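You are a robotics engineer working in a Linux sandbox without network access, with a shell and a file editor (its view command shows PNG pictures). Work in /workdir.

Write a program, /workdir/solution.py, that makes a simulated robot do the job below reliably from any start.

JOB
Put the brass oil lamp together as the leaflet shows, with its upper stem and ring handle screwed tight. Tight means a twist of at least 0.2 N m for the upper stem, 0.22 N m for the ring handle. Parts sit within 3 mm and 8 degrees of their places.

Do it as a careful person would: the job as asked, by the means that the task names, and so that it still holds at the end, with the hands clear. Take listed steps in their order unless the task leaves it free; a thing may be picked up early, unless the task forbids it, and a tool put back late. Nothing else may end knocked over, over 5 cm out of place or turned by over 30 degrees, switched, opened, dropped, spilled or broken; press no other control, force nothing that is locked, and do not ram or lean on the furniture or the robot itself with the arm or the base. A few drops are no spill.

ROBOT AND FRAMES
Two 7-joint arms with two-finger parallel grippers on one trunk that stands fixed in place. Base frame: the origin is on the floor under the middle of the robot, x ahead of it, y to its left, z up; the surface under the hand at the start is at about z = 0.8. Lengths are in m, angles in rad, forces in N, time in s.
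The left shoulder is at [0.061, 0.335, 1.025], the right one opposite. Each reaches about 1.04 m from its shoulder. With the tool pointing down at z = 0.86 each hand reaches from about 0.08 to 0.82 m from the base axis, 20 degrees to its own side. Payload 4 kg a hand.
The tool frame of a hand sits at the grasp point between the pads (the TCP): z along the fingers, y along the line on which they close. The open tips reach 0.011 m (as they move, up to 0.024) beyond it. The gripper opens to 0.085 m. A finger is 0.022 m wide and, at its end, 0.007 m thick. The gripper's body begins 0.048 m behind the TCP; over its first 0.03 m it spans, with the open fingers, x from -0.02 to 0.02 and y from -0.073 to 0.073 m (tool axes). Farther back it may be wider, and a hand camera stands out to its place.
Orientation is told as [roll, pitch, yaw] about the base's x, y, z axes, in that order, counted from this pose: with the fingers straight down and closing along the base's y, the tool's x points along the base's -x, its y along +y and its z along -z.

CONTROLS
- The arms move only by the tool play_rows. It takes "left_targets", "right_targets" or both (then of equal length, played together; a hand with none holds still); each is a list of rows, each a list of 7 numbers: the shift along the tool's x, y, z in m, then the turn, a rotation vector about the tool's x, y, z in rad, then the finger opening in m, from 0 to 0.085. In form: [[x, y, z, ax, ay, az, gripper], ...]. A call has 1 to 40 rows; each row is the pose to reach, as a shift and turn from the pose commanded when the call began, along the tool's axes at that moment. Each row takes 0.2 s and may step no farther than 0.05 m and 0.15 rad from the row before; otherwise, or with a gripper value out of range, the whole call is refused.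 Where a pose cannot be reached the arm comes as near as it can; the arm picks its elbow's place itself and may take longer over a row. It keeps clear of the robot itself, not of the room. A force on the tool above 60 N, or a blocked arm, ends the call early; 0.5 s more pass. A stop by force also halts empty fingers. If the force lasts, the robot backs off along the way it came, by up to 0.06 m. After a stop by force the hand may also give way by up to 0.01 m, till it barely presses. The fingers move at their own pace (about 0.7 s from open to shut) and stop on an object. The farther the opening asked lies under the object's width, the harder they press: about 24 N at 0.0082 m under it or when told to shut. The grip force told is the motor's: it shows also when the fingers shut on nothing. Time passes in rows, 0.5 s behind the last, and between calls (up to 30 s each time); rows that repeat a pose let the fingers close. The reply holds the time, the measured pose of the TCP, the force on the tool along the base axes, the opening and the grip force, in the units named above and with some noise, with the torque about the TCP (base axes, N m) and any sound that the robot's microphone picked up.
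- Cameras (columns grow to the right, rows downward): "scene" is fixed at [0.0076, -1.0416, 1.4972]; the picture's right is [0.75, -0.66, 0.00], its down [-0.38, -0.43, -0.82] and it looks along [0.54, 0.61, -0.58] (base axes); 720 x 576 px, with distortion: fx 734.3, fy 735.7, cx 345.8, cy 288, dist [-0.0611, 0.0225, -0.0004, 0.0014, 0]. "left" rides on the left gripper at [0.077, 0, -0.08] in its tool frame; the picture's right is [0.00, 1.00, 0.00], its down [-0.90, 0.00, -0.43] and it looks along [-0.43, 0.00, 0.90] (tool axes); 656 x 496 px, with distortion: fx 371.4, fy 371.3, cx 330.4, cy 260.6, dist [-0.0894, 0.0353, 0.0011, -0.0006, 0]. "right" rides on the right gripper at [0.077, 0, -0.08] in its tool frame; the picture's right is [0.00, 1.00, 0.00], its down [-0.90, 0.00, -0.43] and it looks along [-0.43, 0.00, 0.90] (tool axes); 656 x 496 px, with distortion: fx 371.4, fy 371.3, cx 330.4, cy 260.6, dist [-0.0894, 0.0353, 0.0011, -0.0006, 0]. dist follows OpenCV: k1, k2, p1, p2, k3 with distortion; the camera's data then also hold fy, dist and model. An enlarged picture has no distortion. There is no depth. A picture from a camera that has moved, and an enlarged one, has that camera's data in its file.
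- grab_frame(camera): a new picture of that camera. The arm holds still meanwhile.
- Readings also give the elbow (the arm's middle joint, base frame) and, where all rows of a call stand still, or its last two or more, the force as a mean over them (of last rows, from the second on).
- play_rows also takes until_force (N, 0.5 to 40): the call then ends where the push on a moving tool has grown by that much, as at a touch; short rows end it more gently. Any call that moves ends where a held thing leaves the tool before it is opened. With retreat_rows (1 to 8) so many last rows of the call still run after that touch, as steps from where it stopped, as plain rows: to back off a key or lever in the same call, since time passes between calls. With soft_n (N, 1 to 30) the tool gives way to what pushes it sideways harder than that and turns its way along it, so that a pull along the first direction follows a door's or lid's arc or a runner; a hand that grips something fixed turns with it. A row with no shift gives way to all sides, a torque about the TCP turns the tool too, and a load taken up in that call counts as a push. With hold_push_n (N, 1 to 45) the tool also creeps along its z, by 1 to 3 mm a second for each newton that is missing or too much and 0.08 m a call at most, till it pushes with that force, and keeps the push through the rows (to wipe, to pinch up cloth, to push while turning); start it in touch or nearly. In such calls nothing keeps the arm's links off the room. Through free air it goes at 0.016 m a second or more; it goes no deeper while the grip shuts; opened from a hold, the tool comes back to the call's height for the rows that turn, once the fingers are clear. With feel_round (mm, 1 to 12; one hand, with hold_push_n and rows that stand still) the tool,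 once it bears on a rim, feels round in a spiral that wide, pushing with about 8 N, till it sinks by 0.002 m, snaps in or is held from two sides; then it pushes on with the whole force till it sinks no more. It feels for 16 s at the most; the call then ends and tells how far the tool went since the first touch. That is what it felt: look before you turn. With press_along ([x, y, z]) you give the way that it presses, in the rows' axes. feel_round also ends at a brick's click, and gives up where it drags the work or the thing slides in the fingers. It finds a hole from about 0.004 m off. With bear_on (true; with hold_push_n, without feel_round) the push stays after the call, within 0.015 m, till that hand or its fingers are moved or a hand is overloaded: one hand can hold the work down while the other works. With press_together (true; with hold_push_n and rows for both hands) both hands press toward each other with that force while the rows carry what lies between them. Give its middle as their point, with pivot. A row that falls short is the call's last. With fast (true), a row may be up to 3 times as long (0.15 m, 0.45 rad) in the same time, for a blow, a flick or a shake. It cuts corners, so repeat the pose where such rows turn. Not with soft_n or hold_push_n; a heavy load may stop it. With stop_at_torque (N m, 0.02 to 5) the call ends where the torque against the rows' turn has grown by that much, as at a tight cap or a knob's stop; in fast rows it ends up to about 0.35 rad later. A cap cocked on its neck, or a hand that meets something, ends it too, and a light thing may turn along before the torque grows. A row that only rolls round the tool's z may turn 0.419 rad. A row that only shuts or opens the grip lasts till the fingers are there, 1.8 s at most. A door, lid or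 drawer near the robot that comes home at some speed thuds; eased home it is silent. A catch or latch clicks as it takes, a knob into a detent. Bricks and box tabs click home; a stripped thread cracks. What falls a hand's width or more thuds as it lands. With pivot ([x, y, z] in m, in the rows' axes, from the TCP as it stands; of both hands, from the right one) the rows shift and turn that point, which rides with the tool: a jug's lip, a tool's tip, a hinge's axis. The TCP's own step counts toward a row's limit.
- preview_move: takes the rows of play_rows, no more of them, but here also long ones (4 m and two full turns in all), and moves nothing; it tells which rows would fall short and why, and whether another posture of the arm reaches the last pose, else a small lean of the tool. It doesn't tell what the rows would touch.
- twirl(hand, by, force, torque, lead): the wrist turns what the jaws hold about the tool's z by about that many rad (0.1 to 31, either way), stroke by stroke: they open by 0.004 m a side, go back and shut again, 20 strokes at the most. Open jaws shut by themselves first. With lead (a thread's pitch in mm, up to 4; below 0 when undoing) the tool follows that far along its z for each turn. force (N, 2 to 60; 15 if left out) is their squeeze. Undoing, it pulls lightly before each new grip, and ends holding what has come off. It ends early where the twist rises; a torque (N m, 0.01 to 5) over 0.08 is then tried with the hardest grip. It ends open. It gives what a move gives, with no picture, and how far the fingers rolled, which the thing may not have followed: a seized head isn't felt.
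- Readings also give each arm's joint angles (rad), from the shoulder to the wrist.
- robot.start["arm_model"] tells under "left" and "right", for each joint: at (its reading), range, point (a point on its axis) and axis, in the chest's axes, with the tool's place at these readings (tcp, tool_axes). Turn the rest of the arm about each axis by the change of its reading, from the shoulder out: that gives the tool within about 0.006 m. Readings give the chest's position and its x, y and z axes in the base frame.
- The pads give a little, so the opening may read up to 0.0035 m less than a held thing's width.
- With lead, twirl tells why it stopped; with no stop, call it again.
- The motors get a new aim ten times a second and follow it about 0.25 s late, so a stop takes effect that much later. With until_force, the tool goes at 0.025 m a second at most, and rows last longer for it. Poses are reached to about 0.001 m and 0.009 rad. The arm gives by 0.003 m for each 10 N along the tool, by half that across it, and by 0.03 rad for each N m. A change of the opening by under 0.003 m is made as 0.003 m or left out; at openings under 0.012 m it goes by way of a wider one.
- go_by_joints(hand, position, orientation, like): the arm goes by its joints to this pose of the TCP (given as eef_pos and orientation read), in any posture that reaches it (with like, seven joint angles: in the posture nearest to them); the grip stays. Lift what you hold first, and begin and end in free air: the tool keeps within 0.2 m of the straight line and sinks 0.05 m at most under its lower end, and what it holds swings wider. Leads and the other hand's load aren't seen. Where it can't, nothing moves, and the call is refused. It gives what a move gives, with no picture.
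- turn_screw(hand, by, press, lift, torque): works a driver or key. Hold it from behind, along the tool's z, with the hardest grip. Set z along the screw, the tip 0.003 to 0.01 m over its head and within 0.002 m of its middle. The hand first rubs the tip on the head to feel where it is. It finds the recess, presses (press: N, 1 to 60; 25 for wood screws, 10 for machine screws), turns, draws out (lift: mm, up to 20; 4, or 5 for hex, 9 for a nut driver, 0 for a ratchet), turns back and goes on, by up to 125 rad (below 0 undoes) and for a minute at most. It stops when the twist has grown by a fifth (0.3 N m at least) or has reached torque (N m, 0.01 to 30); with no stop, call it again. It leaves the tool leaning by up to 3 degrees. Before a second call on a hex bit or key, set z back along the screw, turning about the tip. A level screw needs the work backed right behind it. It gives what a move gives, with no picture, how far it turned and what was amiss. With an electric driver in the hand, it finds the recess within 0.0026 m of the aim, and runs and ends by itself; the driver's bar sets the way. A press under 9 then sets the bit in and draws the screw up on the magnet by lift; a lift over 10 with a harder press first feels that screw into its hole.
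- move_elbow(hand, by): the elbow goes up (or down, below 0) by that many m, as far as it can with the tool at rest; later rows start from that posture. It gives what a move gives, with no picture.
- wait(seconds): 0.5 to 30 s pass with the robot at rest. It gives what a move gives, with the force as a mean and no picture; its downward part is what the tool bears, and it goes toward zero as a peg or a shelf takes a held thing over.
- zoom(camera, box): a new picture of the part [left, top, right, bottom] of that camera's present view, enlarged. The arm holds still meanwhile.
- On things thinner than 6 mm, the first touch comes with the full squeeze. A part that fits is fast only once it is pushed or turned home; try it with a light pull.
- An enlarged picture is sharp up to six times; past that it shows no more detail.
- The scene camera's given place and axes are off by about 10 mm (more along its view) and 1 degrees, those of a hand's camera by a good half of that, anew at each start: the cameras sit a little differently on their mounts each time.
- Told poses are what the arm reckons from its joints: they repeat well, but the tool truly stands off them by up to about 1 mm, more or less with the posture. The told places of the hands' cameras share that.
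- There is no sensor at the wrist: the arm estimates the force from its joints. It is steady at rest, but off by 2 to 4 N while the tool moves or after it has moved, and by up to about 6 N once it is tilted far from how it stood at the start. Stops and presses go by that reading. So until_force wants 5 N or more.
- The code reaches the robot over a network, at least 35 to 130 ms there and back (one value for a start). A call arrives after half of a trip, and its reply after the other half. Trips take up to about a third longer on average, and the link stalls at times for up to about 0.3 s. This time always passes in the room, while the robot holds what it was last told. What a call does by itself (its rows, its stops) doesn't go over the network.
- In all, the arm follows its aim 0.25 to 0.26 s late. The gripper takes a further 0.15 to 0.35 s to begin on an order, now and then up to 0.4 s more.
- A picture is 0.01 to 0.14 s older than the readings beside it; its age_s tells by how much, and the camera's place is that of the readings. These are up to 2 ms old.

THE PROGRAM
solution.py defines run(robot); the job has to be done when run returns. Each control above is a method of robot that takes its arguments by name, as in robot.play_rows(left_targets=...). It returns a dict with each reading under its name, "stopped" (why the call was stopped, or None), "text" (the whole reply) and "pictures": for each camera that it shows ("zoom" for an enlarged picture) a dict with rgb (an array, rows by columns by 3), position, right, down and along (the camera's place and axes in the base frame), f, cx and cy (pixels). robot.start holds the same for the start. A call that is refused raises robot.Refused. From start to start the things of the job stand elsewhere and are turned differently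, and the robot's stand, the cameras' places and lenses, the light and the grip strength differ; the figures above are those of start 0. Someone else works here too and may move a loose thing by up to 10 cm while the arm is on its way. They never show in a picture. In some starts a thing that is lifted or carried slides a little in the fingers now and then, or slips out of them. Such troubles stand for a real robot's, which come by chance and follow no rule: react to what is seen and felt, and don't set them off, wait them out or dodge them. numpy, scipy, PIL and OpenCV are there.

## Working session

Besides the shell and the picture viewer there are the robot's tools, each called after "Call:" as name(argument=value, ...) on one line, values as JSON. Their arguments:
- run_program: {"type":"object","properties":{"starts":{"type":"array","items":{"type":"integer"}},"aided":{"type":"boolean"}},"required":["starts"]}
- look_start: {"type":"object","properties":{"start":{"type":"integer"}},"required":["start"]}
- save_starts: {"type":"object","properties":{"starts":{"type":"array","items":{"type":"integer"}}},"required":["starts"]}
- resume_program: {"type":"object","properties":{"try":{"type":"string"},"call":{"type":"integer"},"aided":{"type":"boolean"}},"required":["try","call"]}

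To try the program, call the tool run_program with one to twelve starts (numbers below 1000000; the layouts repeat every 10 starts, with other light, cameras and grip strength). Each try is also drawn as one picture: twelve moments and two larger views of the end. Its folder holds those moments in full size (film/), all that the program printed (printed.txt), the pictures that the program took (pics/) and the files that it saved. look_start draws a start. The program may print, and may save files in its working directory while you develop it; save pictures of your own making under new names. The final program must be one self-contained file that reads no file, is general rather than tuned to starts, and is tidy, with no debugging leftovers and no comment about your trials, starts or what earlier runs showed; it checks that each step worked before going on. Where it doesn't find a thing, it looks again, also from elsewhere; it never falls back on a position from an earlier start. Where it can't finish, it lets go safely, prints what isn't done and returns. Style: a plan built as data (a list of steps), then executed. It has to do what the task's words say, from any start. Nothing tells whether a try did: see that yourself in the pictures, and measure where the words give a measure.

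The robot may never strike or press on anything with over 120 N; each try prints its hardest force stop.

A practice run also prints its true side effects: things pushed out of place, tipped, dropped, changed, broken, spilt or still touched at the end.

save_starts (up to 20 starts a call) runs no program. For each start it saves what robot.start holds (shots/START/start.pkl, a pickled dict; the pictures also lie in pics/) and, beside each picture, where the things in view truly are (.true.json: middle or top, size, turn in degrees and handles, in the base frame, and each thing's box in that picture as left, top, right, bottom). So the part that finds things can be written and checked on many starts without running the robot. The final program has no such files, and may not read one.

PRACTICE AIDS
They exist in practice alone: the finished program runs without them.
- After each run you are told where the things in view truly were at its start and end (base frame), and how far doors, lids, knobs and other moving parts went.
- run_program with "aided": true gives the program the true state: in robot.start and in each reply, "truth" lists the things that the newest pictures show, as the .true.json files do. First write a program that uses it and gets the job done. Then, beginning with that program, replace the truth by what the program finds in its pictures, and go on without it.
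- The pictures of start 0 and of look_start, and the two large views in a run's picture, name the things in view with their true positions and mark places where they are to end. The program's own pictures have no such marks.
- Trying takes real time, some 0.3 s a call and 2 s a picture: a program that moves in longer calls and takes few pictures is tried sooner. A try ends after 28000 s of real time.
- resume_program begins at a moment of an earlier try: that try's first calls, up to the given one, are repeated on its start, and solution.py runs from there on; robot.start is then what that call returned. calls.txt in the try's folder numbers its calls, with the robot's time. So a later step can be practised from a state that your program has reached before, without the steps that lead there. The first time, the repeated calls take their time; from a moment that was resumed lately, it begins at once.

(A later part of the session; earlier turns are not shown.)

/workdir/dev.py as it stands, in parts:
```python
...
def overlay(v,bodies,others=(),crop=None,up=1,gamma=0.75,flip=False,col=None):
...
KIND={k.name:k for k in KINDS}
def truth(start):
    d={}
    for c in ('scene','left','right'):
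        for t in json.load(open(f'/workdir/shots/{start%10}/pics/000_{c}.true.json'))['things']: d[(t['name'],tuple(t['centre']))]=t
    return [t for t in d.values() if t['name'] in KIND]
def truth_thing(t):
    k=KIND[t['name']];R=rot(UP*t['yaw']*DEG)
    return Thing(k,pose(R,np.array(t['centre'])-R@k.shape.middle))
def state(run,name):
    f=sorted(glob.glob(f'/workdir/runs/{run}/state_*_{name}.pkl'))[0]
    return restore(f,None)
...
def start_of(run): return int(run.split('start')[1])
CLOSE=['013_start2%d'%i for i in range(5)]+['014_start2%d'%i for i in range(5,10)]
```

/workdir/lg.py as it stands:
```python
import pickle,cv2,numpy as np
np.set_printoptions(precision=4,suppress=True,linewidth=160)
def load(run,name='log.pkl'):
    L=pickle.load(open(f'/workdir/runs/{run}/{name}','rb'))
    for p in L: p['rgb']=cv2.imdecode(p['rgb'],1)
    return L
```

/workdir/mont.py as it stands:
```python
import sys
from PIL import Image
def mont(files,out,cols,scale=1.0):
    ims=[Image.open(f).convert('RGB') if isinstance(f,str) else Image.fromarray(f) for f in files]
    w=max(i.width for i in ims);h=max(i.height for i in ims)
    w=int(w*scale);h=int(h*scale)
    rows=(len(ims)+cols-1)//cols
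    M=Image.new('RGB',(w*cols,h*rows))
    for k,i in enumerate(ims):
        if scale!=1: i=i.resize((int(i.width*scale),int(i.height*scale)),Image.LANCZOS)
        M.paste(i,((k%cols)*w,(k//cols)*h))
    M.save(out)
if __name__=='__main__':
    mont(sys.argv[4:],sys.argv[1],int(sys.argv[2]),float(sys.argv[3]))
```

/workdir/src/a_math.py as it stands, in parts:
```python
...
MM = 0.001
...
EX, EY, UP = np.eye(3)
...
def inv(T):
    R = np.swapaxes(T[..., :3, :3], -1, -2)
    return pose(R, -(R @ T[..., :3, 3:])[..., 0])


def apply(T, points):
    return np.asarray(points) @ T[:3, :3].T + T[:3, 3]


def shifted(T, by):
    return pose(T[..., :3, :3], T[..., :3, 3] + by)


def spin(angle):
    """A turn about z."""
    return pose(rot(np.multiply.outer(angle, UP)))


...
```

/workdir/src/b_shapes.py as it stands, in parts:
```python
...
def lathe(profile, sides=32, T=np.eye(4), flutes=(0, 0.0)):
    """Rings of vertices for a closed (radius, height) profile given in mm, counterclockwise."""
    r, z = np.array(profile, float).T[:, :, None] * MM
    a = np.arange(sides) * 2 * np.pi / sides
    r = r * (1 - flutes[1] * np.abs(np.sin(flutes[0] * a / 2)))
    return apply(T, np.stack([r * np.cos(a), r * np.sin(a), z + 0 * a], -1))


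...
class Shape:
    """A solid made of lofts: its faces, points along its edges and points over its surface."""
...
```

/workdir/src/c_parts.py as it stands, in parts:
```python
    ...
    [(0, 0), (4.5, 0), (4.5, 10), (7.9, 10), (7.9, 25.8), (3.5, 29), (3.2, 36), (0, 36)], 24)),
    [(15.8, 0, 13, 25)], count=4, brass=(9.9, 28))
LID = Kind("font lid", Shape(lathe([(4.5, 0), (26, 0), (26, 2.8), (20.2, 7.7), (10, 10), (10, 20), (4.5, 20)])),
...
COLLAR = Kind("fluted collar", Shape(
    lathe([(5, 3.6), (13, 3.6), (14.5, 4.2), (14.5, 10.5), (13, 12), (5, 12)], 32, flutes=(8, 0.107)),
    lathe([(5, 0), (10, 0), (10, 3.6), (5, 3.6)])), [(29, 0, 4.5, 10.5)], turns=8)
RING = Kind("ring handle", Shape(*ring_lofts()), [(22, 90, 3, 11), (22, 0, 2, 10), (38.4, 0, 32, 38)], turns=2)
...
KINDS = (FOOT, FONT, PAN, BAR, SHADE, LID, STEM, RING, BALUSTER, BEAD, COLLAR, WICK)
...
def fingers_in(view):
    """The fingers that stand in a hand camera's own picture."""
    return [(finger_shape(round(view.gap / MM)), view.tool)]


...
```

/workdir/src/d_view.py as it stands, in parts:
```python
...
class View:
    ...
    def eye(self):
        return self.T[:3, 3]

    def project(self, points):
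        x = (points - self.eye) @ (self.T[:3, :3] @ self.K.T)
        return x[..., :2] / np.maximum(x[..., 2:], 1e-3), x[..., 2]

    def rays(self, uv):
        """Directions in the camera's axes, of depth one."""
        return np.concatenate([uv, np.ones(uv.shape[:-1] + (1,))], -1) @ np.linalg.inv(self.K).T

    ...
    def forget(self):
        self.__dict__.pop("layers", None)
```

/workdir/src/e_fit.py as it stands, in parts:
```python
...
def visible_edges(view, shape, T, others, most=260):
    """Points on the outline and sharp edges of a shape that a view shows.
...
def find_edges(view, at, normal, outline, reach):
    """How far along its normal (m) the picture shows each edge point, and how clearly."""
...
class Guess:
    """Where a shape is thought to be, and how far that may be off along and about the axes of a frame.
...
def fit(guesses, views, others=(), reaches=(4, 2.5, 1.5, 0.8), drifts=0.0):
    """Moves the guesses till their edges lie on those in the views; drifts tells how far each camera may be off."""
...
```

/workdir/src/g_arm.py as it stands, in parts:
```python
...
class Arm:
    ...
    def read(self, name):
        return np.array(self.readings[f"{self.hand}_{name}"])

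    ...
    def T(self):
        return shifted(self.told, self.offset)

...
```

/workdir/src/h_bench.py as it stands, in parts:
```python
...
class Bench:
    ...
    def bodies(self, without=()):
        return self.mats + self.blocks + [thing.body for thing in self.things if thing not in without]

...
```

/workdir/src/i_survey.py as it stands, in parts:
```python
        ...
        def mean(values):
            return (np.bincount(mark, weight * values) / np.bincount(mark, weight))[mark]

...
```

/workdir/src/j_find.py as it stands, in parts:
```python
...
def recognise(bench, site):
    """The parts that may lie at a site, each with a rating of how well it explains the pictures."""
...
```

```bash
cd /workdir && python3 - <<'E'
from dev import *
d={}
for s in range(10):
    for t in truth(s): d.setdefault(t['name'],set()).add(tuple(t['size']))
for k,v in d.items(): print(k,v,((KIND[k].shape.high-KIND[k].shape.low)*1000).round(1))
E
(time python3 -m tmp.t13) > tmp/t13.out 2>&1; cat tmp/t13.out
```

```text
lamp foot {(0.13, 0.13, 0.172)} [130. 130. 172.]
baluster {(0.033, 0.033, 0.038)} [29.8 29.8 38. ]
drip pan {(0.11, 0.11, 0.016)} [108.4 108.4  16. ]
brass bead {(0.028, 0.026, 0.018)} [27. 27. 18.]
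oil font {(0.134, 0.134, 0.04)} [134.2 134.2  40. ]
wick holder {(0.016, 0.016, 0.036)} [15.8 15.8 36. ]
font lid {(0.054, 0.054, 0.02)} [52. 52. 20.]
shade bar {(0.127, 0.025, 0.016)} [126.8  25.   16. ]
fluted collar {(0.028, 0.028, 0.012)} [29. 29. 12.]
lamp shade {(0.004, 0.054, 0.073)} [ 4.  53.6 73.3]
upper stem {(0.027, 0.027, 0.076)} [26.2 26.2 76. ]
ring handle {(0.041, 0.023, 0.055)} [38.4 22.  53.9]
  2 ['pan/0'] pan/179 1.18(0.68 1.00 0.80) *pan/1 1.11(0.61 1.00 0.81)
  3 ['bar/0'] bar/171 1.06(0.55 1.02 0.56) bar/15 0.90(0.40 0.99 0.56) bar/71 0.84(0.35 0.98 0.56)
  11 ['holder/0'] stem/99 0.71(0.20 1.02 0.61)
013_start20 24 foo128-0 fon117-0 ste126-69 han135-0 col115-90 bal137-95 bea130-107 sha118-92 sha118-89 hol116-89 hol117-92 hol116-94 lid135-114 han136-0 han136-0
  2 ['pan/19'] pan/161 1.21(0.70 1.01 0.85) *pan/19 1.15(0.64 1.01 0.85)
  3 ['bar/0'] *bar/1 1.03(0.58 0.91 0.43) *bar/179 1.01(0.57 0.89 0.43) bar/90 0.86(0.40 0.92 0.46)
  6 ['lid/0'] *lid/0 1.35(0.85 1.01 0.89) lid/180 1.31(0.81 1.00 0.88) shade/98 0.72(0.26 0.92 0.77)
  10 ['bead/0'] bead/21 0.97(0.48 0.98 0.74) bead/103 0.92(0.43 0.97 0.74) bead/134 0.89(0.40 0.99 0.77)
  12 ['holder/90'] holder/98 0.94(0.44 1.00 0.72) *holder/89 0.93(0.43 1.00 0.71) collar/102 0.83(0.36 0.94 0.52)
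  13 [] stem/92 0.80(0.29 1.02 0.43)
  14 ['holder/0'] *holder/6 1.03(0.55 0.94 0.40) holder/171 0.94(0.46 0.96 0.42) holder/63 0.75(0.27 0.96 0.45)
  16 ['holder/0'] *holder/3 1.05(0.56 0.97 0.37) holder/174 0.94(0.45 0.99 0.37) holder/117 0.64(0.22 0.85 0.30)
013_start21 25 foo126-0 fon107-0 sha121-82 ste128-0 bal124-93 sha123-92 col120-102 sha119-88 han133-0 hol117-92
  2 ['pan/0'] pan/179 1.26(0.76 1.01 0.83) *pan/1 1.18(0.68 1.00 0.82)
  3 ['bar/0'] *bar/1 1.00(0.51 0.97 0.56) *bar/179 0.99(0.51 0.96 0.54) bar/81 0.72(0.29 0.87 0.50)
  4 ['lid/0'] *lid/0 1.32(0.82 1.00 0.84) lid/180 1.24(0.75 0.98 0.83) shade/92 0.67(0.24 0.84 0.62)
  12 ['holder/90'] *holder/95 1.03(0.54 0.99 0.74) *holder/89 0.92(0.43 0.99 0.74) collar/95 0.86(0.38 0.95 0.57)
  14 ['holder/0'] stem/111 0.62(0.13 0.99 0.39)
  15 ['holder/0'] holder/9 1.06(0.57 0.97 0.44) holder/173 0.99(0.52 0.94 0.43) holder/67 0.69(0.26 0.86 0.36)
  17 [] shade/114 0.74(0.24 1.00 0.66) shade/100 0.72(0.23 0.99 0.65) shade/59 0.64(0.18 0.92 0.68)
013_start22 27 foo128-0 fon117-0 han131-61 sha119-91 sha124-100 bea131-93 bal135-96 col115-100 ste116-73 hol125-98 han133-66
  0 [] foot/2 0.53(0.11 0.82 0.15)
  2 [] pan/136 0.64(0.15 0.99 0.78) pan/40 0.64(0.15 0.99 0.77)
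  3 ['bar/0'] *bar/1 1.01(0.52 0.98 0.54) *bar/179 1.01(0.52 0.98 0.54) bar/108 0.83(0.38 0.90 0.54)
  4 ['stem/65'] collar/91 0.71(0.22 0.98 0.38) collar/87 0.70(0.22 0.97 0.38) bead/88 0.70(0.25 0.89 0.29)
  8 ['bead/0'] bead/132 0.94(0.45 0.97 0.76) bead/87 0.92(0.42 1.00 0.76) bead/61 0.92(0.43 0.98 0.76)
  12 ['holder/0'] *holder/2 1.05(0.58 0.92 0.53) holder/179 0.96(0.47 0.98 0.56) holder/61 0.77(0.29 0.95 0.59)
  13 ['holder/0'] *holder/1 1.05(0.56 0.96 0.46) holder/178 0.92(0.45 0.95 0.46) holder/87 0.69(0.25 0.88 0.42)
  14 ['holder/0'] *holder/2 0.98(0.49 0.97 0.35) holder/170 0.88(0.38 1.00 0.36) holder/78 0.69(0.23 0.92 0.34)
  15 ['collar/180'] *collar/178 1.05(0.56 0.99 0.73) collar/1 1.05(0.55 0.99 0.73) bead/151 0.88(0.38 0.99 0.74)
  17 [] shade/103 0.62(0.14 0.97 0.63) shade/139 0.60(0.15 0.92 0.58) shade/79 0.58(0.15 0.87 0.50)
013_start23 23 fon118-0 han131-0 lid135-98 sha121-92 sha122-88 bal139-98 hol112-96 han133-0
  2 ['pan/0'] pan/179 1.15(0.65 1.01 0.66) *pan/1 1.08(0.58 1.00 0.66)
  3 ['bar/0'] *bar/180 1.04(0.57 0.95 0.54) *bar/5 0.99(0.52 0.94 0.54) bar/83 0.89(0.46 0.86 0.49)
  12 ['holder/0'] *holder/3 1.05(0.57 0.95 0.45) holder/178 0.95(0.46 0.99 0.48) holder/102 0.63(0.23 0.81 0.36)
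  14 ['holder/0'] stem/109 0.66(0.16 1.01 0.39)
  16 [] collar/69 0.77(0.30 0.96 0.59) collar/118 0.75(0.24 1.01 0.64) holder/94 0.68(0.24 0.87 0.69)
  17 [] shade/111 0.66(0.18 0.97 0.83) shade/76 0.66(0.17 0.97 0.88) lid/162 0.59(0.17 0.84 0.81)
013_start24 26 foo120-0 fon108-0 ste110-69 lid127-113 han131-0 sha116-87 sha114-90 col111-95 bea110-93 bal123-93 hol108-96 hol117-95
  1 ['font/0'] *font/0 1.03(0.52 1.00 0.63)
  2 ['pan/0'] pan/179 1.17(0.67 1.01 0.62) *pan/1 1.08(0.58 1.01 0.62)
  3 ['bar/0'] *bar/1 1.04(0.56 0.97 0.45) *bar/179 1.03(0.56 0.94 0.44) bar/90 0.86(0.38 0.96 0.48)
  12 ['holder/0'] *holder/0 1.04(0.54 0.99 0.49) holder/179 0.90(0.40 1.00 0.49) holder/114 0.71(0.25 0.93 0.47)
  15 ['holder/0'] holder/44 0.77(0.28 0.97 0.40) holder/139 0.71(0.24 0.95 0.40) holder/69 0.67(0.21 0.93 0.38)
  16 [] collar/50 0.57(0.11 0.93 0.25) collar/105 0.54(0.12 0.85 0.24)
  17 []
014_start25 23 foo120-0 lid131-117 ste118-0 sha115-98 sha113-90 col114-90 bal121-95 hol111-86 bea119-109 ste119-0 hol106-92
  0 [] foot/10 0.57(0.18 0.79 0.24)
  2 []
  3 ['bar/0'] *bar/0 1.00(0.50 1.01 0.44) *bar/180 1.00(0.50 1.00 0.43) bar/92 0.80(0.33 0.95 0.43)
  4 ['stem/92'] shade/131 0.67(0.19 0.96 0.22) stem/78 0.64(0.15 0.98 0.19) shade/109 0.64(0.19 0.90 0.20)
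  11 ['holder/0'] *holder/2 1.01(0.52 0.98 0.51) holder/179 0.92(0.43 0.97 0.50) holder/76 0.78(0.30 0.96 0.51)
  12 ['collar/0'] *collar/2 0.94(0.45 0.96 0.62) bead/111 0.85(0.34 1.01 0.70) bead/29 0.83(0.32 1.02 0.67)
  13 ['holder/90'] holder/79 0.87(0.38 0.99 0.74) *holder/97 0.86(0.36 0.99 0.74) collar/110 0.75(0.31 0.88 0.52)
  14 ['holder/0'] stem/99 0.63(0.12 1.02 0.21)
  16 [] shade/118 0.61(0.10 1.02 0.56) shade/52 0.59(0.10 0.98 0.54) stem/85 0.52(0.09 0.86 0.29)
014_start26 22 fon110-0 lid123-105 han132-0 sha108-87 sha107-90 bea118-94 bal132-93 hol109-90 han129-0
  2 ['pan/0'] pan/180 1.23(0.74 0.99 0.70) *pan/0 1.15(0.65 1.00 0.71)
  3 ['bar/0'] *bar/3 1.05(0.56 0.99 0.50) *bar/176 1.04(0.55 0.98 0.50) bar/107 0.90(0.43 0.94 0.52)
  4 ['stem/92'] *stem/92 1.01(0.50 1.01 0.17) collar/107 0.60(0.19 0.82 0.39)
  6 ['lid/0'] *lid/0 1.36(0.86 0.98 0.87) lid/180 1.32(0.83 0.98 0.88) shade/91 0.68(0.25 0.85 0.71)
  11 ['holder/0'] shade/41 0.72(0.20 1.04 0.50) shade/5 0.64(0.19 0.90 0.41) shade/96 0.55(0.11 0.88 0.44)
  14 [] shade/43 0.64(0.15 0.98 0.72) shade/129 0.62(0.11 1.02 0.41) shade/7 0.57(0.12 0.91 0.57)
  16 ['holder/0'] stem/96 0.71(0.21 0.99 0.55)
  17 []
014_start27 24 foo128-0 fon119-0 han130-0 sha123-91 sha121-93 bea126-101 col118-98 hol106-93 bal134-96 hol129-100
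  2 ['pan/0'] pan/179 1.12(0.62 1.00 0.84) *pan/1 1.07(0.57 1.00 0.84)
  3 ['bar/0'] *bar/1 1.02(0.53 0.98 0.54) *bar/179 1.02(0.53 0.98 0.54) bar/90 0.82(0.35 0.93 0.55)
  4 ['stem/65'] shade/131 0.61(0.10 1.01 0.48) shade/16 0.58(0.14 0.87 0.40) shade/122 0.58(0.08 0.99 0.39)
  6 ['lid/0'] *lid/1 1.35(0.85 1.00 0.88) lid/179 1.28(0.78 1.00 0.88) shade/85 0.84(0.37 0.93 0.79)
  12 ['holder/0'] holder/174 0.92(0.41 1.02 0.32) *holder/5 0.92(0.44 0.96 0.30) holder/90 0.61(0.20 0.82 0.25)
  13 ['holder/0'] *holder/5 0.90(0.42 0.97 0.33) holder/173 0.81(0.37 0.88 0.30) holder/124 0.75(0.25 0.99 0.35)
  14 ['holder/0'] holder/19 0.86(0.34 1.03 0.39) holder/149 0.77(0.29 0.96 0.36) holder/63 0.72(0.24 0.96 0.39)
  15 ['holder/0'] holder/172 0.88(0.40 0.96 0.30) *holder/7 0.88(0.40 0.95 0.31) holder/79 0.71(0.25 0.93 0.29)
  16 [] stem/136 0.66(0.17 0.98 0.49) baluster/15 0.66(0.19 0.95 0.40) bead/136 0.65(0.20 0.90 0.69)
  17 []
014_start28 24 foo122-0 fon111-0 han137-0 sha117-84 col118-89 sha117-85 bal121-94 bea115-89
  2 ['pan/0'] pan/180 1.19(0.70 0.99 0.59) *pan/0 1.09(0.59 1.00 0.59)
  13 ['holder/0'] holder/174 0.88(0.40 0.96 0.35) holder/16 0.88(0.38 0.99 0.37) holder/118 0.69(0.24 0.90 0.35)
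  15 ['holder/0'] holder/176 0.94(0.46 0.97 0.35) *holder/4 0.89(0.43 0.93 0.33) holder/122 0.73(0.24 0.98 0.37)
  17 [] shade/37 0.66(0.15 1.02 0.62) shade/48 0.64(0.14 0.99 0.59) shade/116 0.62(0.15 0.94 0.52)
014_start29 23 foo131-0 fon109-0 bar110-83 col110-81 lid135-127 han136-0 sha123-94 sha125-93 bea109-95 hol107-96 ste118-70 bal130-93 hol123-98 han136-0

real	2m2.723s
user	3m51.943s
sys	0m2.619s
```

```bash
cd /workdir && cat mont.py && cat > tmp/t14.py <<'E'
from dev import *
from PIL import Image
# show sites: run:site ...
ims=[]
for a in sys.argv[1:]:
    d,n=a.split(':');run=CLOSE[int(d)];b,arms=state(run,'survey');site=b.sites[int(n)]
    R=sorted(recognise(b,site),key=lambda p:-p[0])
    for v in site.views:
        im=overlay(v,[R[0][1].body] if R else [])
        ims.append(cv2.resize(im,(492,372),interpolation=cv2.INTER_AREA))
    for _ in range(3-len(site.views)): ims.append(np.zeros((372,492,3),np.uint8))
rows=[np.hstack(ims[i:i+3]) for i in range(0,len(ims),3)]
Image.fromarray(np.vstack(rows)).save('tmp/o.png')
E
python3 -m tmp.t14 0:2 0:3 0:11 6:0
```

```text
import sys
from PIL import Image
def mont(files,out,cols,scale=1.0):
    ims=[Image.open(f).convert('RGB') if isinstance(f,str) else Image.fromarray(f) for f in files]
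    w=max(i.width for i in ims);h=max(i.height for i in ims)
    w=int(w*scale);h=int(h*scale)
    rows=(len(ims)+cols-1)//cols
    M=Image.new('RGB',(w*cols,h*rows))
    for k,i in enumerate(ims):
        if scale!=1: i=i.resize((int(i.width*scale),int(i.height*scale)),Image.LANCZOS)
        M.paste(i,((k%cols)*w,(k//cols)*h))
    M.save(out)
if __name__=='__main__':
    mont(sys.argv[4:],sys.argv[1],int(sys.argv[2]),float(sys.argv[3]))
```

View /workdir/tmp/o.png

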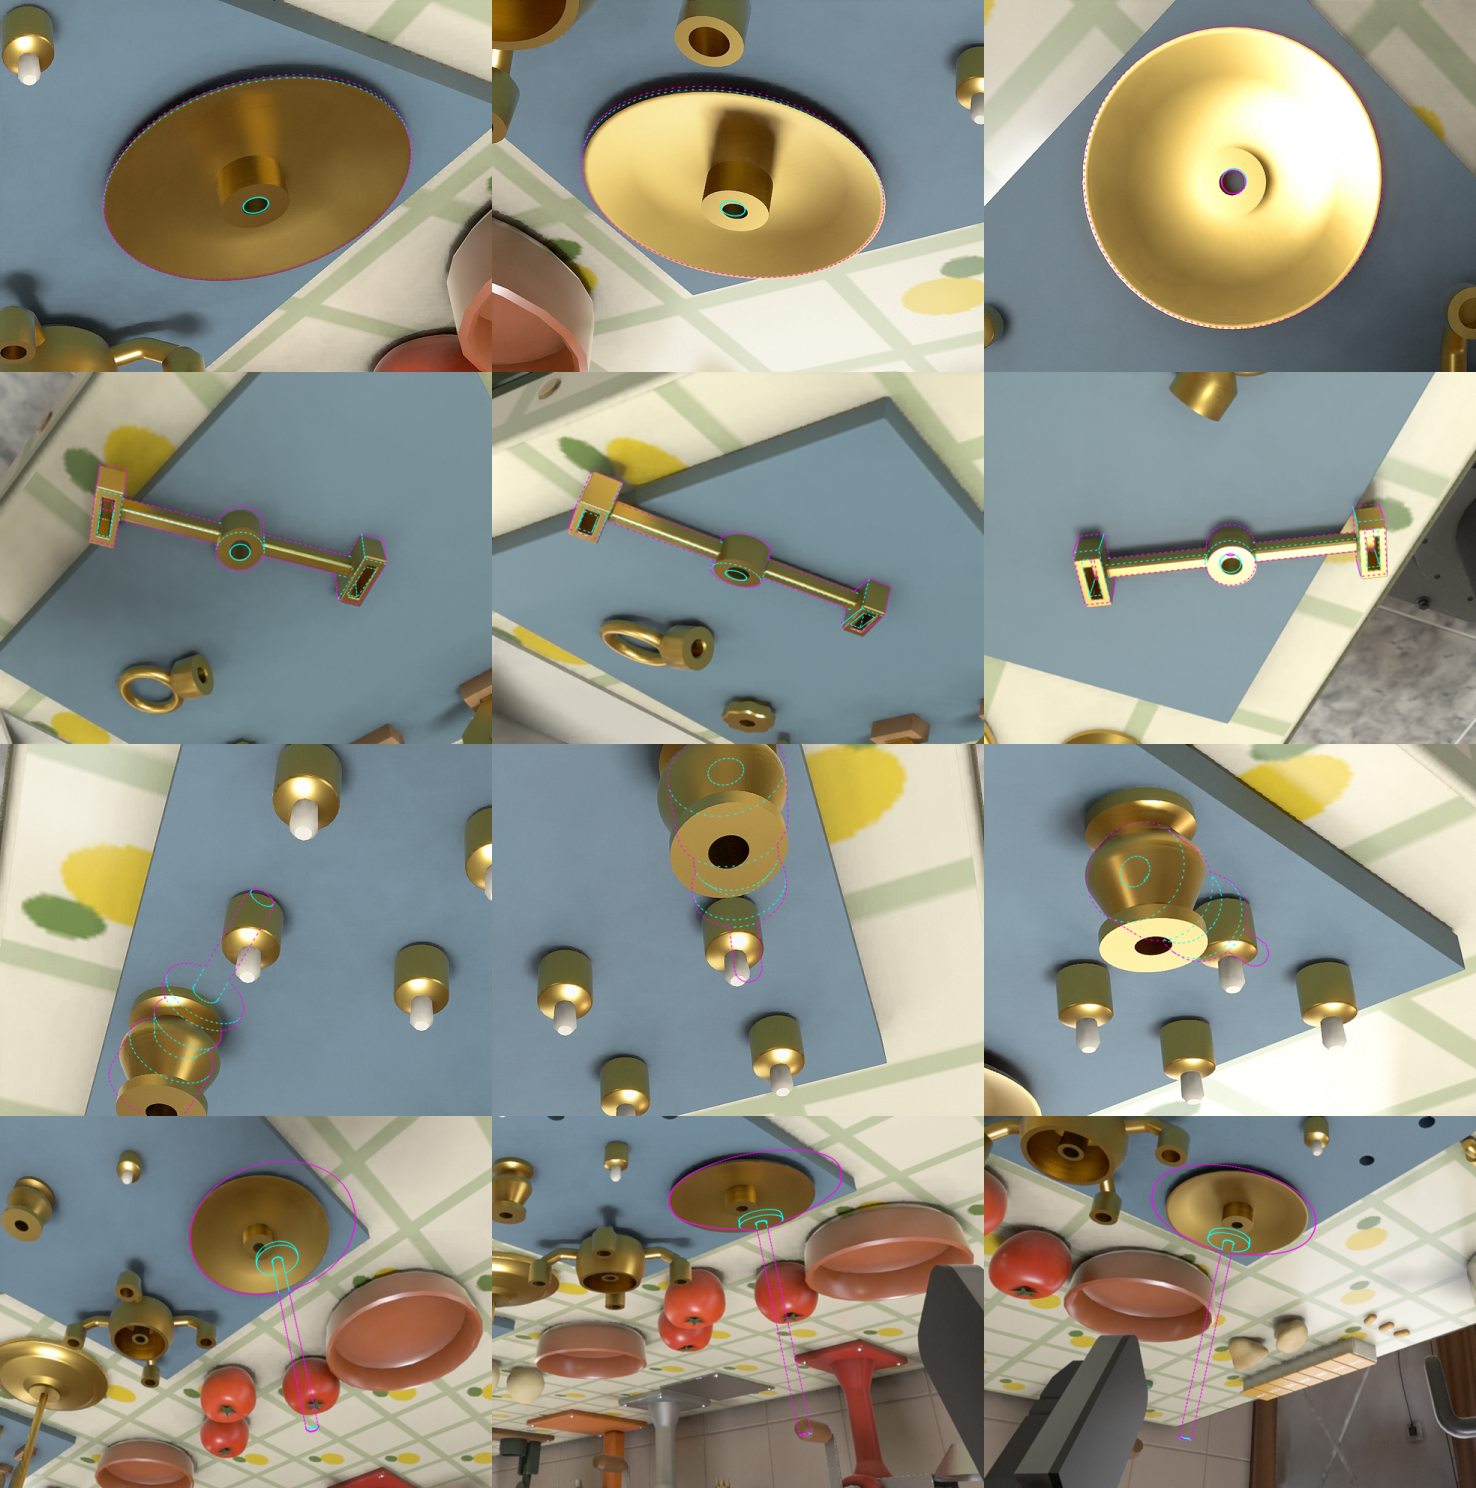

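```bash
cd /workdir && cat > tmp/t15.py <<'E'
"""collect upright parts with fitted poses and their views -> tmp/parts.pkl"""
from dev import *
import dev
out=[]
for run in CLOSE:
    b,arms=state(run,'survey');tr=truth(start_of(run))
    for t in tr:
        if t['tilt']>1: continue
        th=truth_thing(t)
        s=min(b.sites,key=lambda s:np.linalg.norm(s.centre-th.middle))
        if np.linalg.norm(s.centre-th.middle)>.025: continue
        b.things=[truth_thing(u) for u in tr if u['tilt']<1 and u is not t]
        best=None
        for dy in ((0,np.pi/2) if th.kind.turns==2 else (0,np.pi/8) if th.kind.turns==8 else (0,np.pi/4) if th.kind.turns==4 else (0,)):
            g=Guess(th.kind.shape,th.T@spin(dy),(3*MM,3*MM,2*MM,.003,.003,.1))
            fit([g],s.views,b.bodies(),(4,3,2,1.2,.7,.5),.7*MM)
            if best is None or g.support>best.support: best=g
        for v in s.views: v.forget()
        out.append((run,b.sites.index(s),t['name'],best.T,best.support,(apply(best.T,th.kind.shape.middle)-t['centre'])/MM))
pickle.dump(out,open('tmp/parts.pkl','wb'))
for k in KINDS:
    o=[x for x in out if x[2]==k.name]
    if o: print(k.name,len(o),np.round([x[4] for x in o],2)[:12],'dz',np.mean([x[5] for x in o],0),np.std([x[5] for x in o],0))
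E
time python3 -m tmp.t15
```

```text
lamp foot 8 [0.79 0.77 0.78 0.71 0.72 0.8  0.71 0.81] dz [ 0.3922  0.3936 -0.1221] [0.572  0.7678 0.6607]
oil font 10 [0.68 0.6  0.69 0.69 0.6  0.55 0.62 0.69 0.63 0.61] dz [-0.0488 -0.2483  0.4858] [0.3864 0.6129 0.4133]
drip pan 7 [0.7  0.72 0.65 0.66 0.66 0.68 0.61] dz [ 0.321  -0.0932  0.5854] [0.606  0.7333 0.7786]
shade bar 10 [0.64 0.62 0.58 0.54 0.61 0.6  0.52 0.58 0.55 0.64] dz [-0.8248  0.0429  0.077 ] [0.5908 0.3478 0.4134]
lamp shade 20 [0.69 0.68 0.7  0.74 0.69 0.74 0.74 0.75 0.66 0.65 0.64 0.63] dz [-0.4044  0.3009  1.3423] [0.2857 0.3855 0.3112]
font lid 9 [0.85 0.84 0.82 0.85 0.78 0.81 0.87 0.84 0.85] dz [-0.3502  0.3101  0.478 ] [0.2992 0.4777 0.262 ]
ring handle 1 [0.77] dz [-0.7236 -0.3444  0.2458] [0. 0. 0.]
baluster 10 [0.87 0.75 0.86 0.88 0.74 0.72 0.82 0.84 0.75 0.8 ] dz [-0.0211  0.036   0.7479] [0.3068 0.6464 0.3409]
brass bead 9 [0.7  0.82 0.74 0.65 0.7  0.7  0.77 0.7  0.73] dz [-0.4199 -0.1009  1.1951] [0.5117 0.3958 0.5166]
fluted collar 7 [0.64 0.69 0.65 0.6  0.65 0.43 0.66] dz [-0.5094  0.2908  1.3449] [0.4127 0.277  0.3513]
wick holder 37 [0.68 0.69 0.67 0.69 0.6  0.63 0.68 0.7  0.67 0.75 0.75 0.56] dz [-0.2925 -0.0577  0.2822] [0.4267 0.5997 0.5384]
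real	0m27.280s
user	0m49.922s
sys	0m0.621s
```

```bash
cd /workdir && cat > tmp/t16.py <<'E'
"""refine lathe profiles"""
from dev import *
P={'baluster':[(4.5, 0), (14, 0), (14, 3.8), (9.2, 7), (14.9, 14.9), (14.9, 17.7), (9.8, 31.9), (13.1, 33.9), (13.1, 38),(4.5, 38)],
'drip pan':[(4.4, 0), (30, 0), (54.2, 6.5), (54.2, 8), (52.7, 8), (30, 2.5), (12.1, 2.5), (12.1, 16), (4.4, 16)],
'brass bead':[(4.6, 0), (8.7, 0), (13.5, 5.3), (13.5, 12.7), (8.7, 18), (4.6, 18)],
'wick holder':[(0, 0), (4.5, 0), (4.5, 10), (7.9, 10), (7.9, 25.8), (3.5, 29), (3.2, 36), (0, 36)],
'font lid':[(4.5, 0), (26, 0), (26, 2.8), (20.2, 7.7), (10, 10), (10, 20), (4.5, 20)],
'lamp foot':[(0, 0), (65, 0), (65, 3.7), (64.1, 6.3), (51.9, 12.9), (23, 20), (15.8, 23.4), (16.1, 26.1), (16.1, 27.6),(3.9, 27.6), (3.9, 171), (3.1, 172), (0, 172)]}
D=pickle.load(open('tmp/parts.pkl','rb'))
data={k:[] for k in P}
for run in CLOSE[::2]+CLOSE[1:4:2]:
    b,arms=state(run,'survey')
    for r,n,name,T,sup,d in D:
        if r==run and name in P and (name!='wick holder' or len(data[name])<12):
            data[name].append((shifted(T,-UP*(d[2]-.3)*MM),b.sites[n].views,b.mats))
del b
for name,prof in P.items():
    prof=np.array(prof,float);p0=prof.copy()
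    for it,reach in enumerate((2,1.5,1,.7,.6)):
        sh=Shape(lathe(prof,48 if prof.max()>40 else 32));A=[];y=[];W=[];sups=[]
        for T,V,mats in data[name]:
            g=Guess(sh,T,(2*MM,2*MM,.2*MM,.001,.001,.001));fit([g],V,mats,(1.5,.8,.5),.5*MM);sups.append(g.support)
            for v in V:
                h=Guess(sh,g.T,(.4*MM,.4*MM,.4*MM,.001,.001,.001));fit([h],[v],mats,(1,.5))
                at,nm,l,o=visible_edges(v,sh,h.T,mats+fingers_in(v))
                if len(at)<5: continue
                gap,st=find_edges(v,at,nm,o,reach*MM);uv,dep=v.project(at)
                push=np.c_[nm,-(nm*v.rays(uv)[:,:2]).sum(1)]@v.T[:3,:3].T@h.T[:3,:3]
                x=apply(inv(h.T),at)/MM;r=np.hypot(x[:,0],x[:,1]);er=x[:,:2]/np.maximum(r,1e-6)[:,None]
                rz=np.c_[r,x[:,2]];a=prof;e=np.roll(prof,-1,0)-prof
                t=np.clip(((rz[:,None]-a)*e).sum(2)/(e**2).sum(1),0,1);dist=np.linalg.norm(rz[:,None]-a-t[...,None]*e,axis=2);k=dist.argmin(1);i=np.arange(len(k));t=t[i,k]
                J=np.zeros((len(k),len(prof),2));pp=np.c_[(push[:,:2]*er).sum(1),push[:,2]]
                J[i,k]+=pp*(1-t)[:,None];J[i,(k+1)%len(prof)]+=pp*t[:,None]
                A.append(J.reshape(len(k),-1));y.append(gap/MM);W.append(np.maximum(st,0)*l/MM)
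                v.forget()
        A,y,W=map(np.concatenate,(A,y,W));m=np.zeros(A.shape[1])
        for s in (.6,.4,.3,.3):
            w=W/(1+((y-A@m)/(s*reach))**2)**2
            m=np.linalg.solve(A.T@(A*w[:,None])+np.eye(len(m))*8,A.T@(w*y)-3*(prof-p0).ravel())
        prof=prof+m.reshape(-1,2)
        if it in(0,4): print(name,it,np.mean(sups).round(2))
    print([(round(a,1),round(b,1)) for a,b in prof.tolist()])
E
time python3 -m tmp.t16
```

```text
baluster 0 0.77
baluster 4 0.84
[(4.5, -0.0), (13.7, -0.1), (14.0, 4.0), (9.1, 7.1), (14.7, 14.6), (14.8, 17.7), (9.6, 31.8), (12.8, 33.9), (13.1, 38.2), (4.4, 38.2)]
drip pan 0 0.61
drip pan 4 0.77
[(4.5, 0.0), (30.0, 0.0), (53.4, 7.5), (54.1, 8.2), (52.8, 8.0), (30.0, 2.5), (12.1, 1.9), (12.1, 15.5), (4.4, 15.7)]
brass bead 0 0.62
brass bead 4 0.85
[(4.6, 0.0), (8.6, 0.1), (13.2, 5.2), (13.3, 13.0), (9.1, 18.4), (4.4, 18.5)]
wick holder 0 0.63
wick holder 4 0.76
[(-0.0, 0.0), (4.4, 0.0), (4.5, 10.0), (7.2, 11.0), (7.8, 26.1), (3.1, 28.8), (3.4, 35.8), (0.0, 36.0)]
font lid 0 0.82
font lid 4 0.84
[(4.5, 0.0), (25.7, -0.1), (26.0, 2.8), (20.2, 7.7), (9.9, 10.0), (10.0, 19.9), (4.3, 20.1)]
lamp foot 0 0.7
lamp foot 4 0.81
[(-0.0, -0.0), (64.4, 0.3), (64.8, 3.8), (64.1, 6.2), (52.0, 13.1), (23.0, 20.0), (15.7, 23.7), (16.1, 26.1), (16.4, 27.7), (3.4, 27.6), (3.5, 171.0), (3.0, 172.0), (-0.0, 172.0)]
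real	0m25.425s
user	0m30.813s
sys	0m0.295s
```

```bash
cd /workdir && python3 - <<'E'
import re
s=open('src/c_parts.py').read()
s=s.replace("""[(0, 0), (65, 0), (65, 3.7), (64.1, 6.3), (51.9, 12.9), (23, 20), (15.8, 23.4), (16.1, 26.1), (16.1, 27.6),
     (3.9, 27.6), (3.9, 171), (3.1, 172), (0, 172)]""","""[(0, 0), (64.6, 0), (64.8, 3.8), (64.1, 6.2), (52, 13.1), (23, 20), (15.7, 23.7), (16.1, 26.1), (16.3, 27.7),
     (3.6, 27.7), (3.6, 171), (3, 172), (0, 172)]""")
s=s.replace("""[(4.5, 0), (14, 0), (14, 3.8), (9.2, 7), (14.9, 14.9), (14.9, 17.7), (9.8, 31.9), (13.1, 33.9), (13.1, 38),
     (4.5, 38)]""","""[(4.4, 0), (13.8, 0), (14, 3.9), (9.1, 7), (14.7, 14.5), (14.8, 17.6), (9.6, 31.7), (12.9, 33.8), (13.1, 38),
     (4.4, 38)]""")
s=s.replace("[(4.4, 0), (30, 0), (54.2, 6.5), (54.2, 8), (52.7, 8), (30, 2.5), (12.1, 2.5), (12.1, 16), (4.4, 16)]","[(4.4, 0), (30, 0), (53.7, 7.6), (54.1, 8.3), (52.8, 8.1), (30, 2), (12.1, 2), (12.1, 15.8), (4.4, 15.8)]")
s=s.replace("[(4.6, 0), (8.7, 0), (13.5, 5.3), (13.5, 12.7), (8.7, 18), (4.6, 18)]","[(4.4, 0), (9, 0), (13.3, 5.1), (13.3, 12.9), (9, 18), (4.4, 18)]")
s=s.replace("[(0, 0), (4.5, 0), (4.5, 10), (7.9, 10), (7.9, 25.8), (3.5, 29), (3.2, 36), (0, 36)]","[(0, 0), (4.5, 0), (4.5, 10), (6.8, 10), (7.8, 12), (7.8, 26.1), (3.2, 28.8), (3.3, 35.8), (0, 36)]")
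s=s.replace("[(4.5, 0), (26, 0), (26, 2.8), (20.2, 7.7), (10, 10), (10, 20), (4.5, 20)]","[(4.4, 0), (25.8, 0), (26, 2.8), (20.2, 7.7), (10, 10), (10, 20), (4.4, 20)]")
open('src/c_parts.py','w').write(s)
E
cat > tmp/t14.py <<'E'
from dev import *
from PIL import Image
# show sites: run:site ...
ims=[]
for a in sys.argv[1:]:
    d,n=a.split(':');run=CLOSE[int(d)];b,arms=state(run,'survey');site=b.sites[int(n)]
    R=sorted(recognise(b,site),key=lambda p:-p[0])
    for v in site.views:
        im=overlay(v,[R[0][1].body] if R else [],b.mats)
        ims.append(cv2.resize(im,(492,372),interpolation=cv2.INTER_AREA))
    for _ in range(3-len(site.views)): ims.append(np.zeros((372,492,3),np.uint8))
rows=[np.hstack(ims[i:i+3]) for i in range(0,len(ims),3)]
Image.fromarray(np.vstack(rows)).save('tmp/o.png')
E
python3 -m tmp.t14 2:12 3:4 6:4 3:15
```

```text
(no output)
```

View /workdir/tmp/o.png

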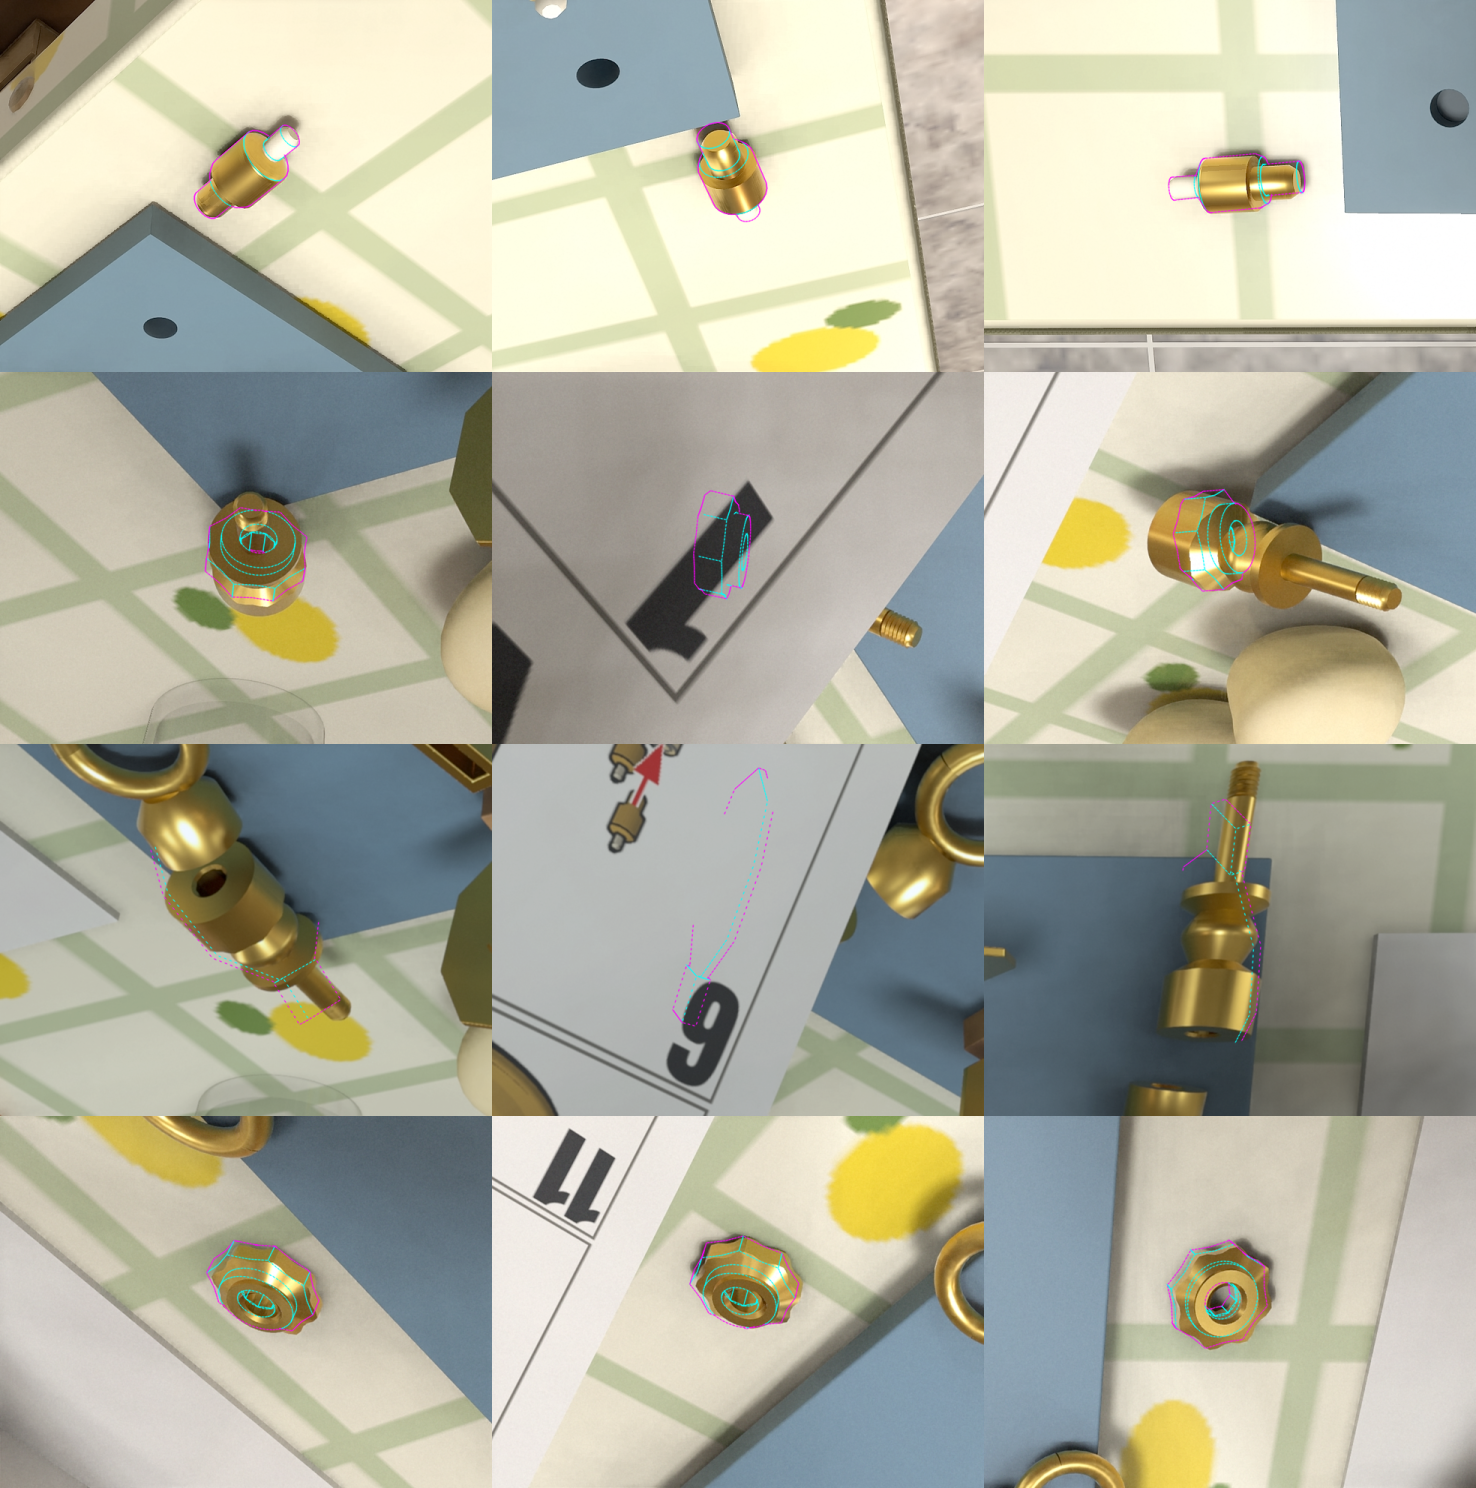

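```bash
cd /workdir && cat > tmp/t17.py <<'E'
from dev import *
from PIL import Image
ims=[]
def crop(v,c,r,n=400):
    uv,d=v.project(c);h=r*v.K[0,0]/d
    M=np.c_[np.eye(2)*(-n/2/h),n/2+uv*n/2/h]
    return cv2.warpAffine((255*(v.rgb/255.)**.75).astype(np.uint8),M,(n,n),flags=cv2.INTER_CUBIC)
for d,name,r in ((3,'fluted collar',.02),(8,'fluted collar',.02),(0,'fluted collar',.02),(2,'wick holder',.022)):
    run=CLOSE[d];b,arms=state(run,'survey');t=max([t for t in truth(d) if t['name']==name],key=lambda t:t['tilt'])
    s=min(b.sites,key=lambda s:np.linalg.norm(s.centre-t['centre']))
    ims+=[crop(v,np.array(t['centre']),r,330) for v in s.views]
Image.fromarray(np.vstack([np.hstack(ims[i:i+3]) for i in range(0,len(ims),3)])).save('tmp/o.png')
E
python3 -m tmp.t17
```

```text
(no output)
```

View /workdir/tmp/o.png

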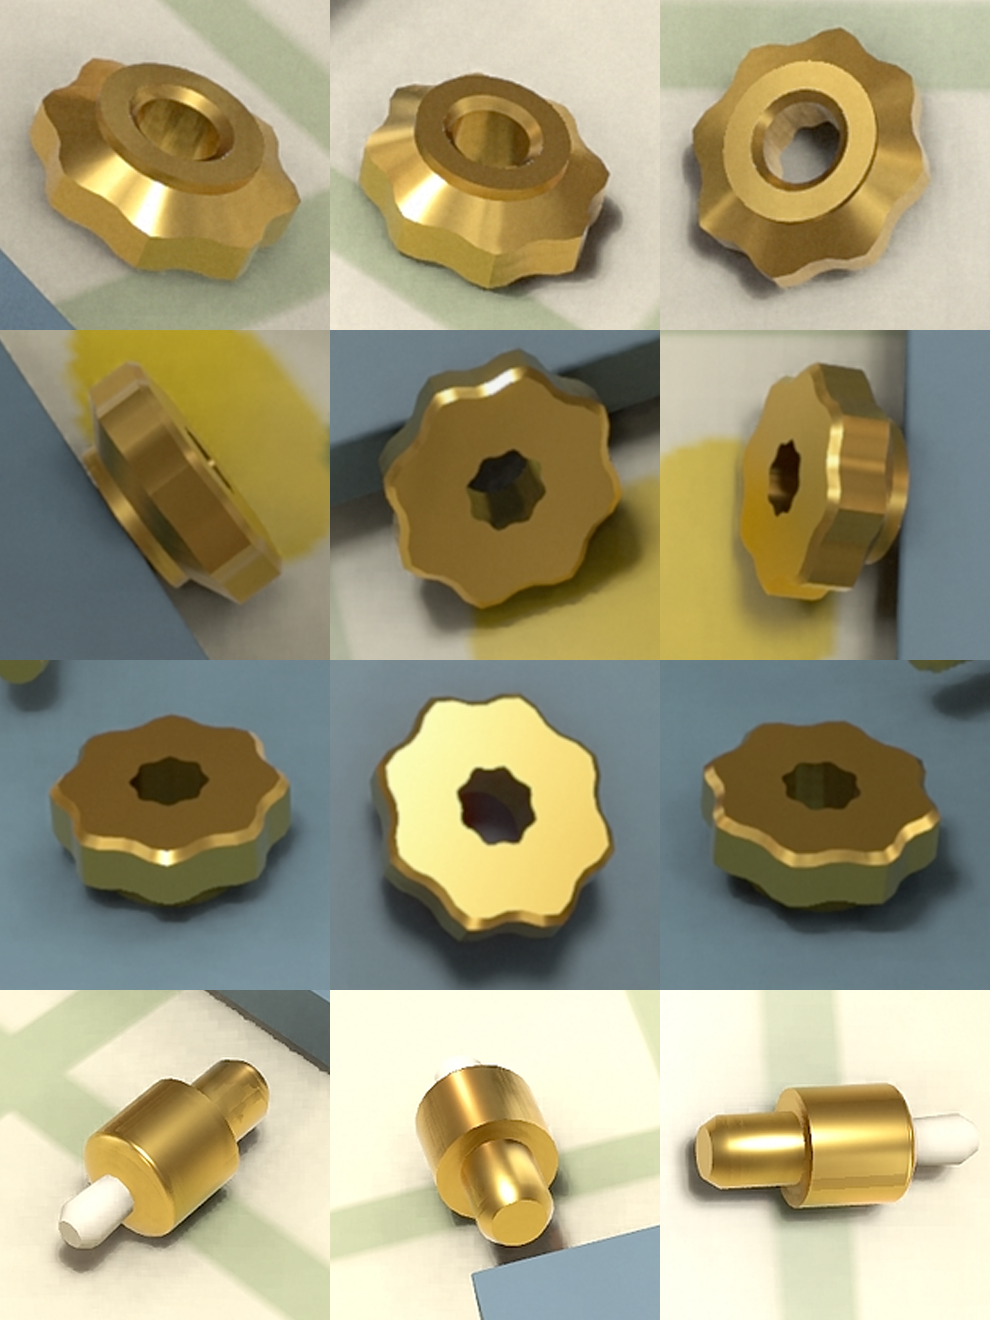

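```bash
cd /workdir && python3 - <<'E'
s=open('src/c_parts.py').read()
s=s.replace("[(0, 0), (4.5, 0), (4.5, 10), (6.8, 10), (7.8, 12), (7.8, 26.1), (3.2, 28.8), (3.3, 35.8), (0, 36)]","[(0, 0), (3.5, 0), (4.7, 2), (4.7, 12), (7.8, 12), (7.8, 26.2), (3.2, 28.6), (3.2, 34), (2, 36), (0, 36)]")
s=s.replace("brass=(9.9, 28)","brass=(0, 28)")
s=s.replace("""    lathe([(5, 3.6), (13, 3.6), (14.5, 4.2), (14.5, 10.5), (13, 12), (5, 12)], 32, flutes=(8, 0.107)),
    lathe([(5, 0), (10, 0), (10, 3.6), (5, 3.6)])), [(29, 0, 4.5, 10.5)], turns=8)""","""    lathe([(4.8, 1.6), (9, 1.6), (14.5, 5.8), (14.5, 11), (13.7, 12), (4.8, 12)], 32, flutes=(8, 0.107)),
    lathe([(4.4, 1), (5.4, 0), (9.4, 0), (9.4, 1.6), (4.4, 1.6)])), [(29, 0, 5.5, 11.5)], turns=8)""")
open('src/c_parts.py','w').write(s)
E
cat > tmp/t17.py <<'E'
from dev import *
from PIL import Image
ims=[]
def crop(v,c,r,n=400,bodies=()):
    uv,d=v.project(c);h=r*v.K[0,0]/d
    M=np.c_[np.eye(2)*(-n/2/h),n/2+uv*n/2/h]
    return cv2.warpAffine(overlay(v,bodies),M,(n,n),flags=cv2.INTER_CUBIC)
D=pickle.load(open('tmp/parts.pkl','rb'))
for d in (0,4,9):
    run=CLOSE[d];b,arms=state(run,'survey');r,n,name,T,_,_=[x for x in D if x[0]==run and x[2]=='shade bar'][0]
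    for v in b.sites[n].views:
        ims+=[crop(v,apply(T,(x,0,.008)),.02,250) for x in(-.058,.058)]
Image.fromarray(np.vstack([np.hstack(ims[i:i+6]) for i in range(0,len(ims),6)])).save('tmp/o.png')
E
python3 -m tmp.t17
```

```text
Traceback (most recent call last):
  File "/workdir/tmp/t17.py", line 13, in <module>
    Image.fromarray(np.vstack([np.hstack(ims[i:i+6]) for i in range(0,len(ims),6)])).save('tmp/o.png')
                    ~~~~~~~~~^^^^^^^^^^^^^^^^^^^^^^^^^^^^^^^^^^^^^^^^^^^^^^^^^^^^^^
ValueError: all the input array dimensions except for the concatenation axis must match exactly, but along dimension 1, the array at index 0 has size 1500 and the array at index 2 has size 1000
```

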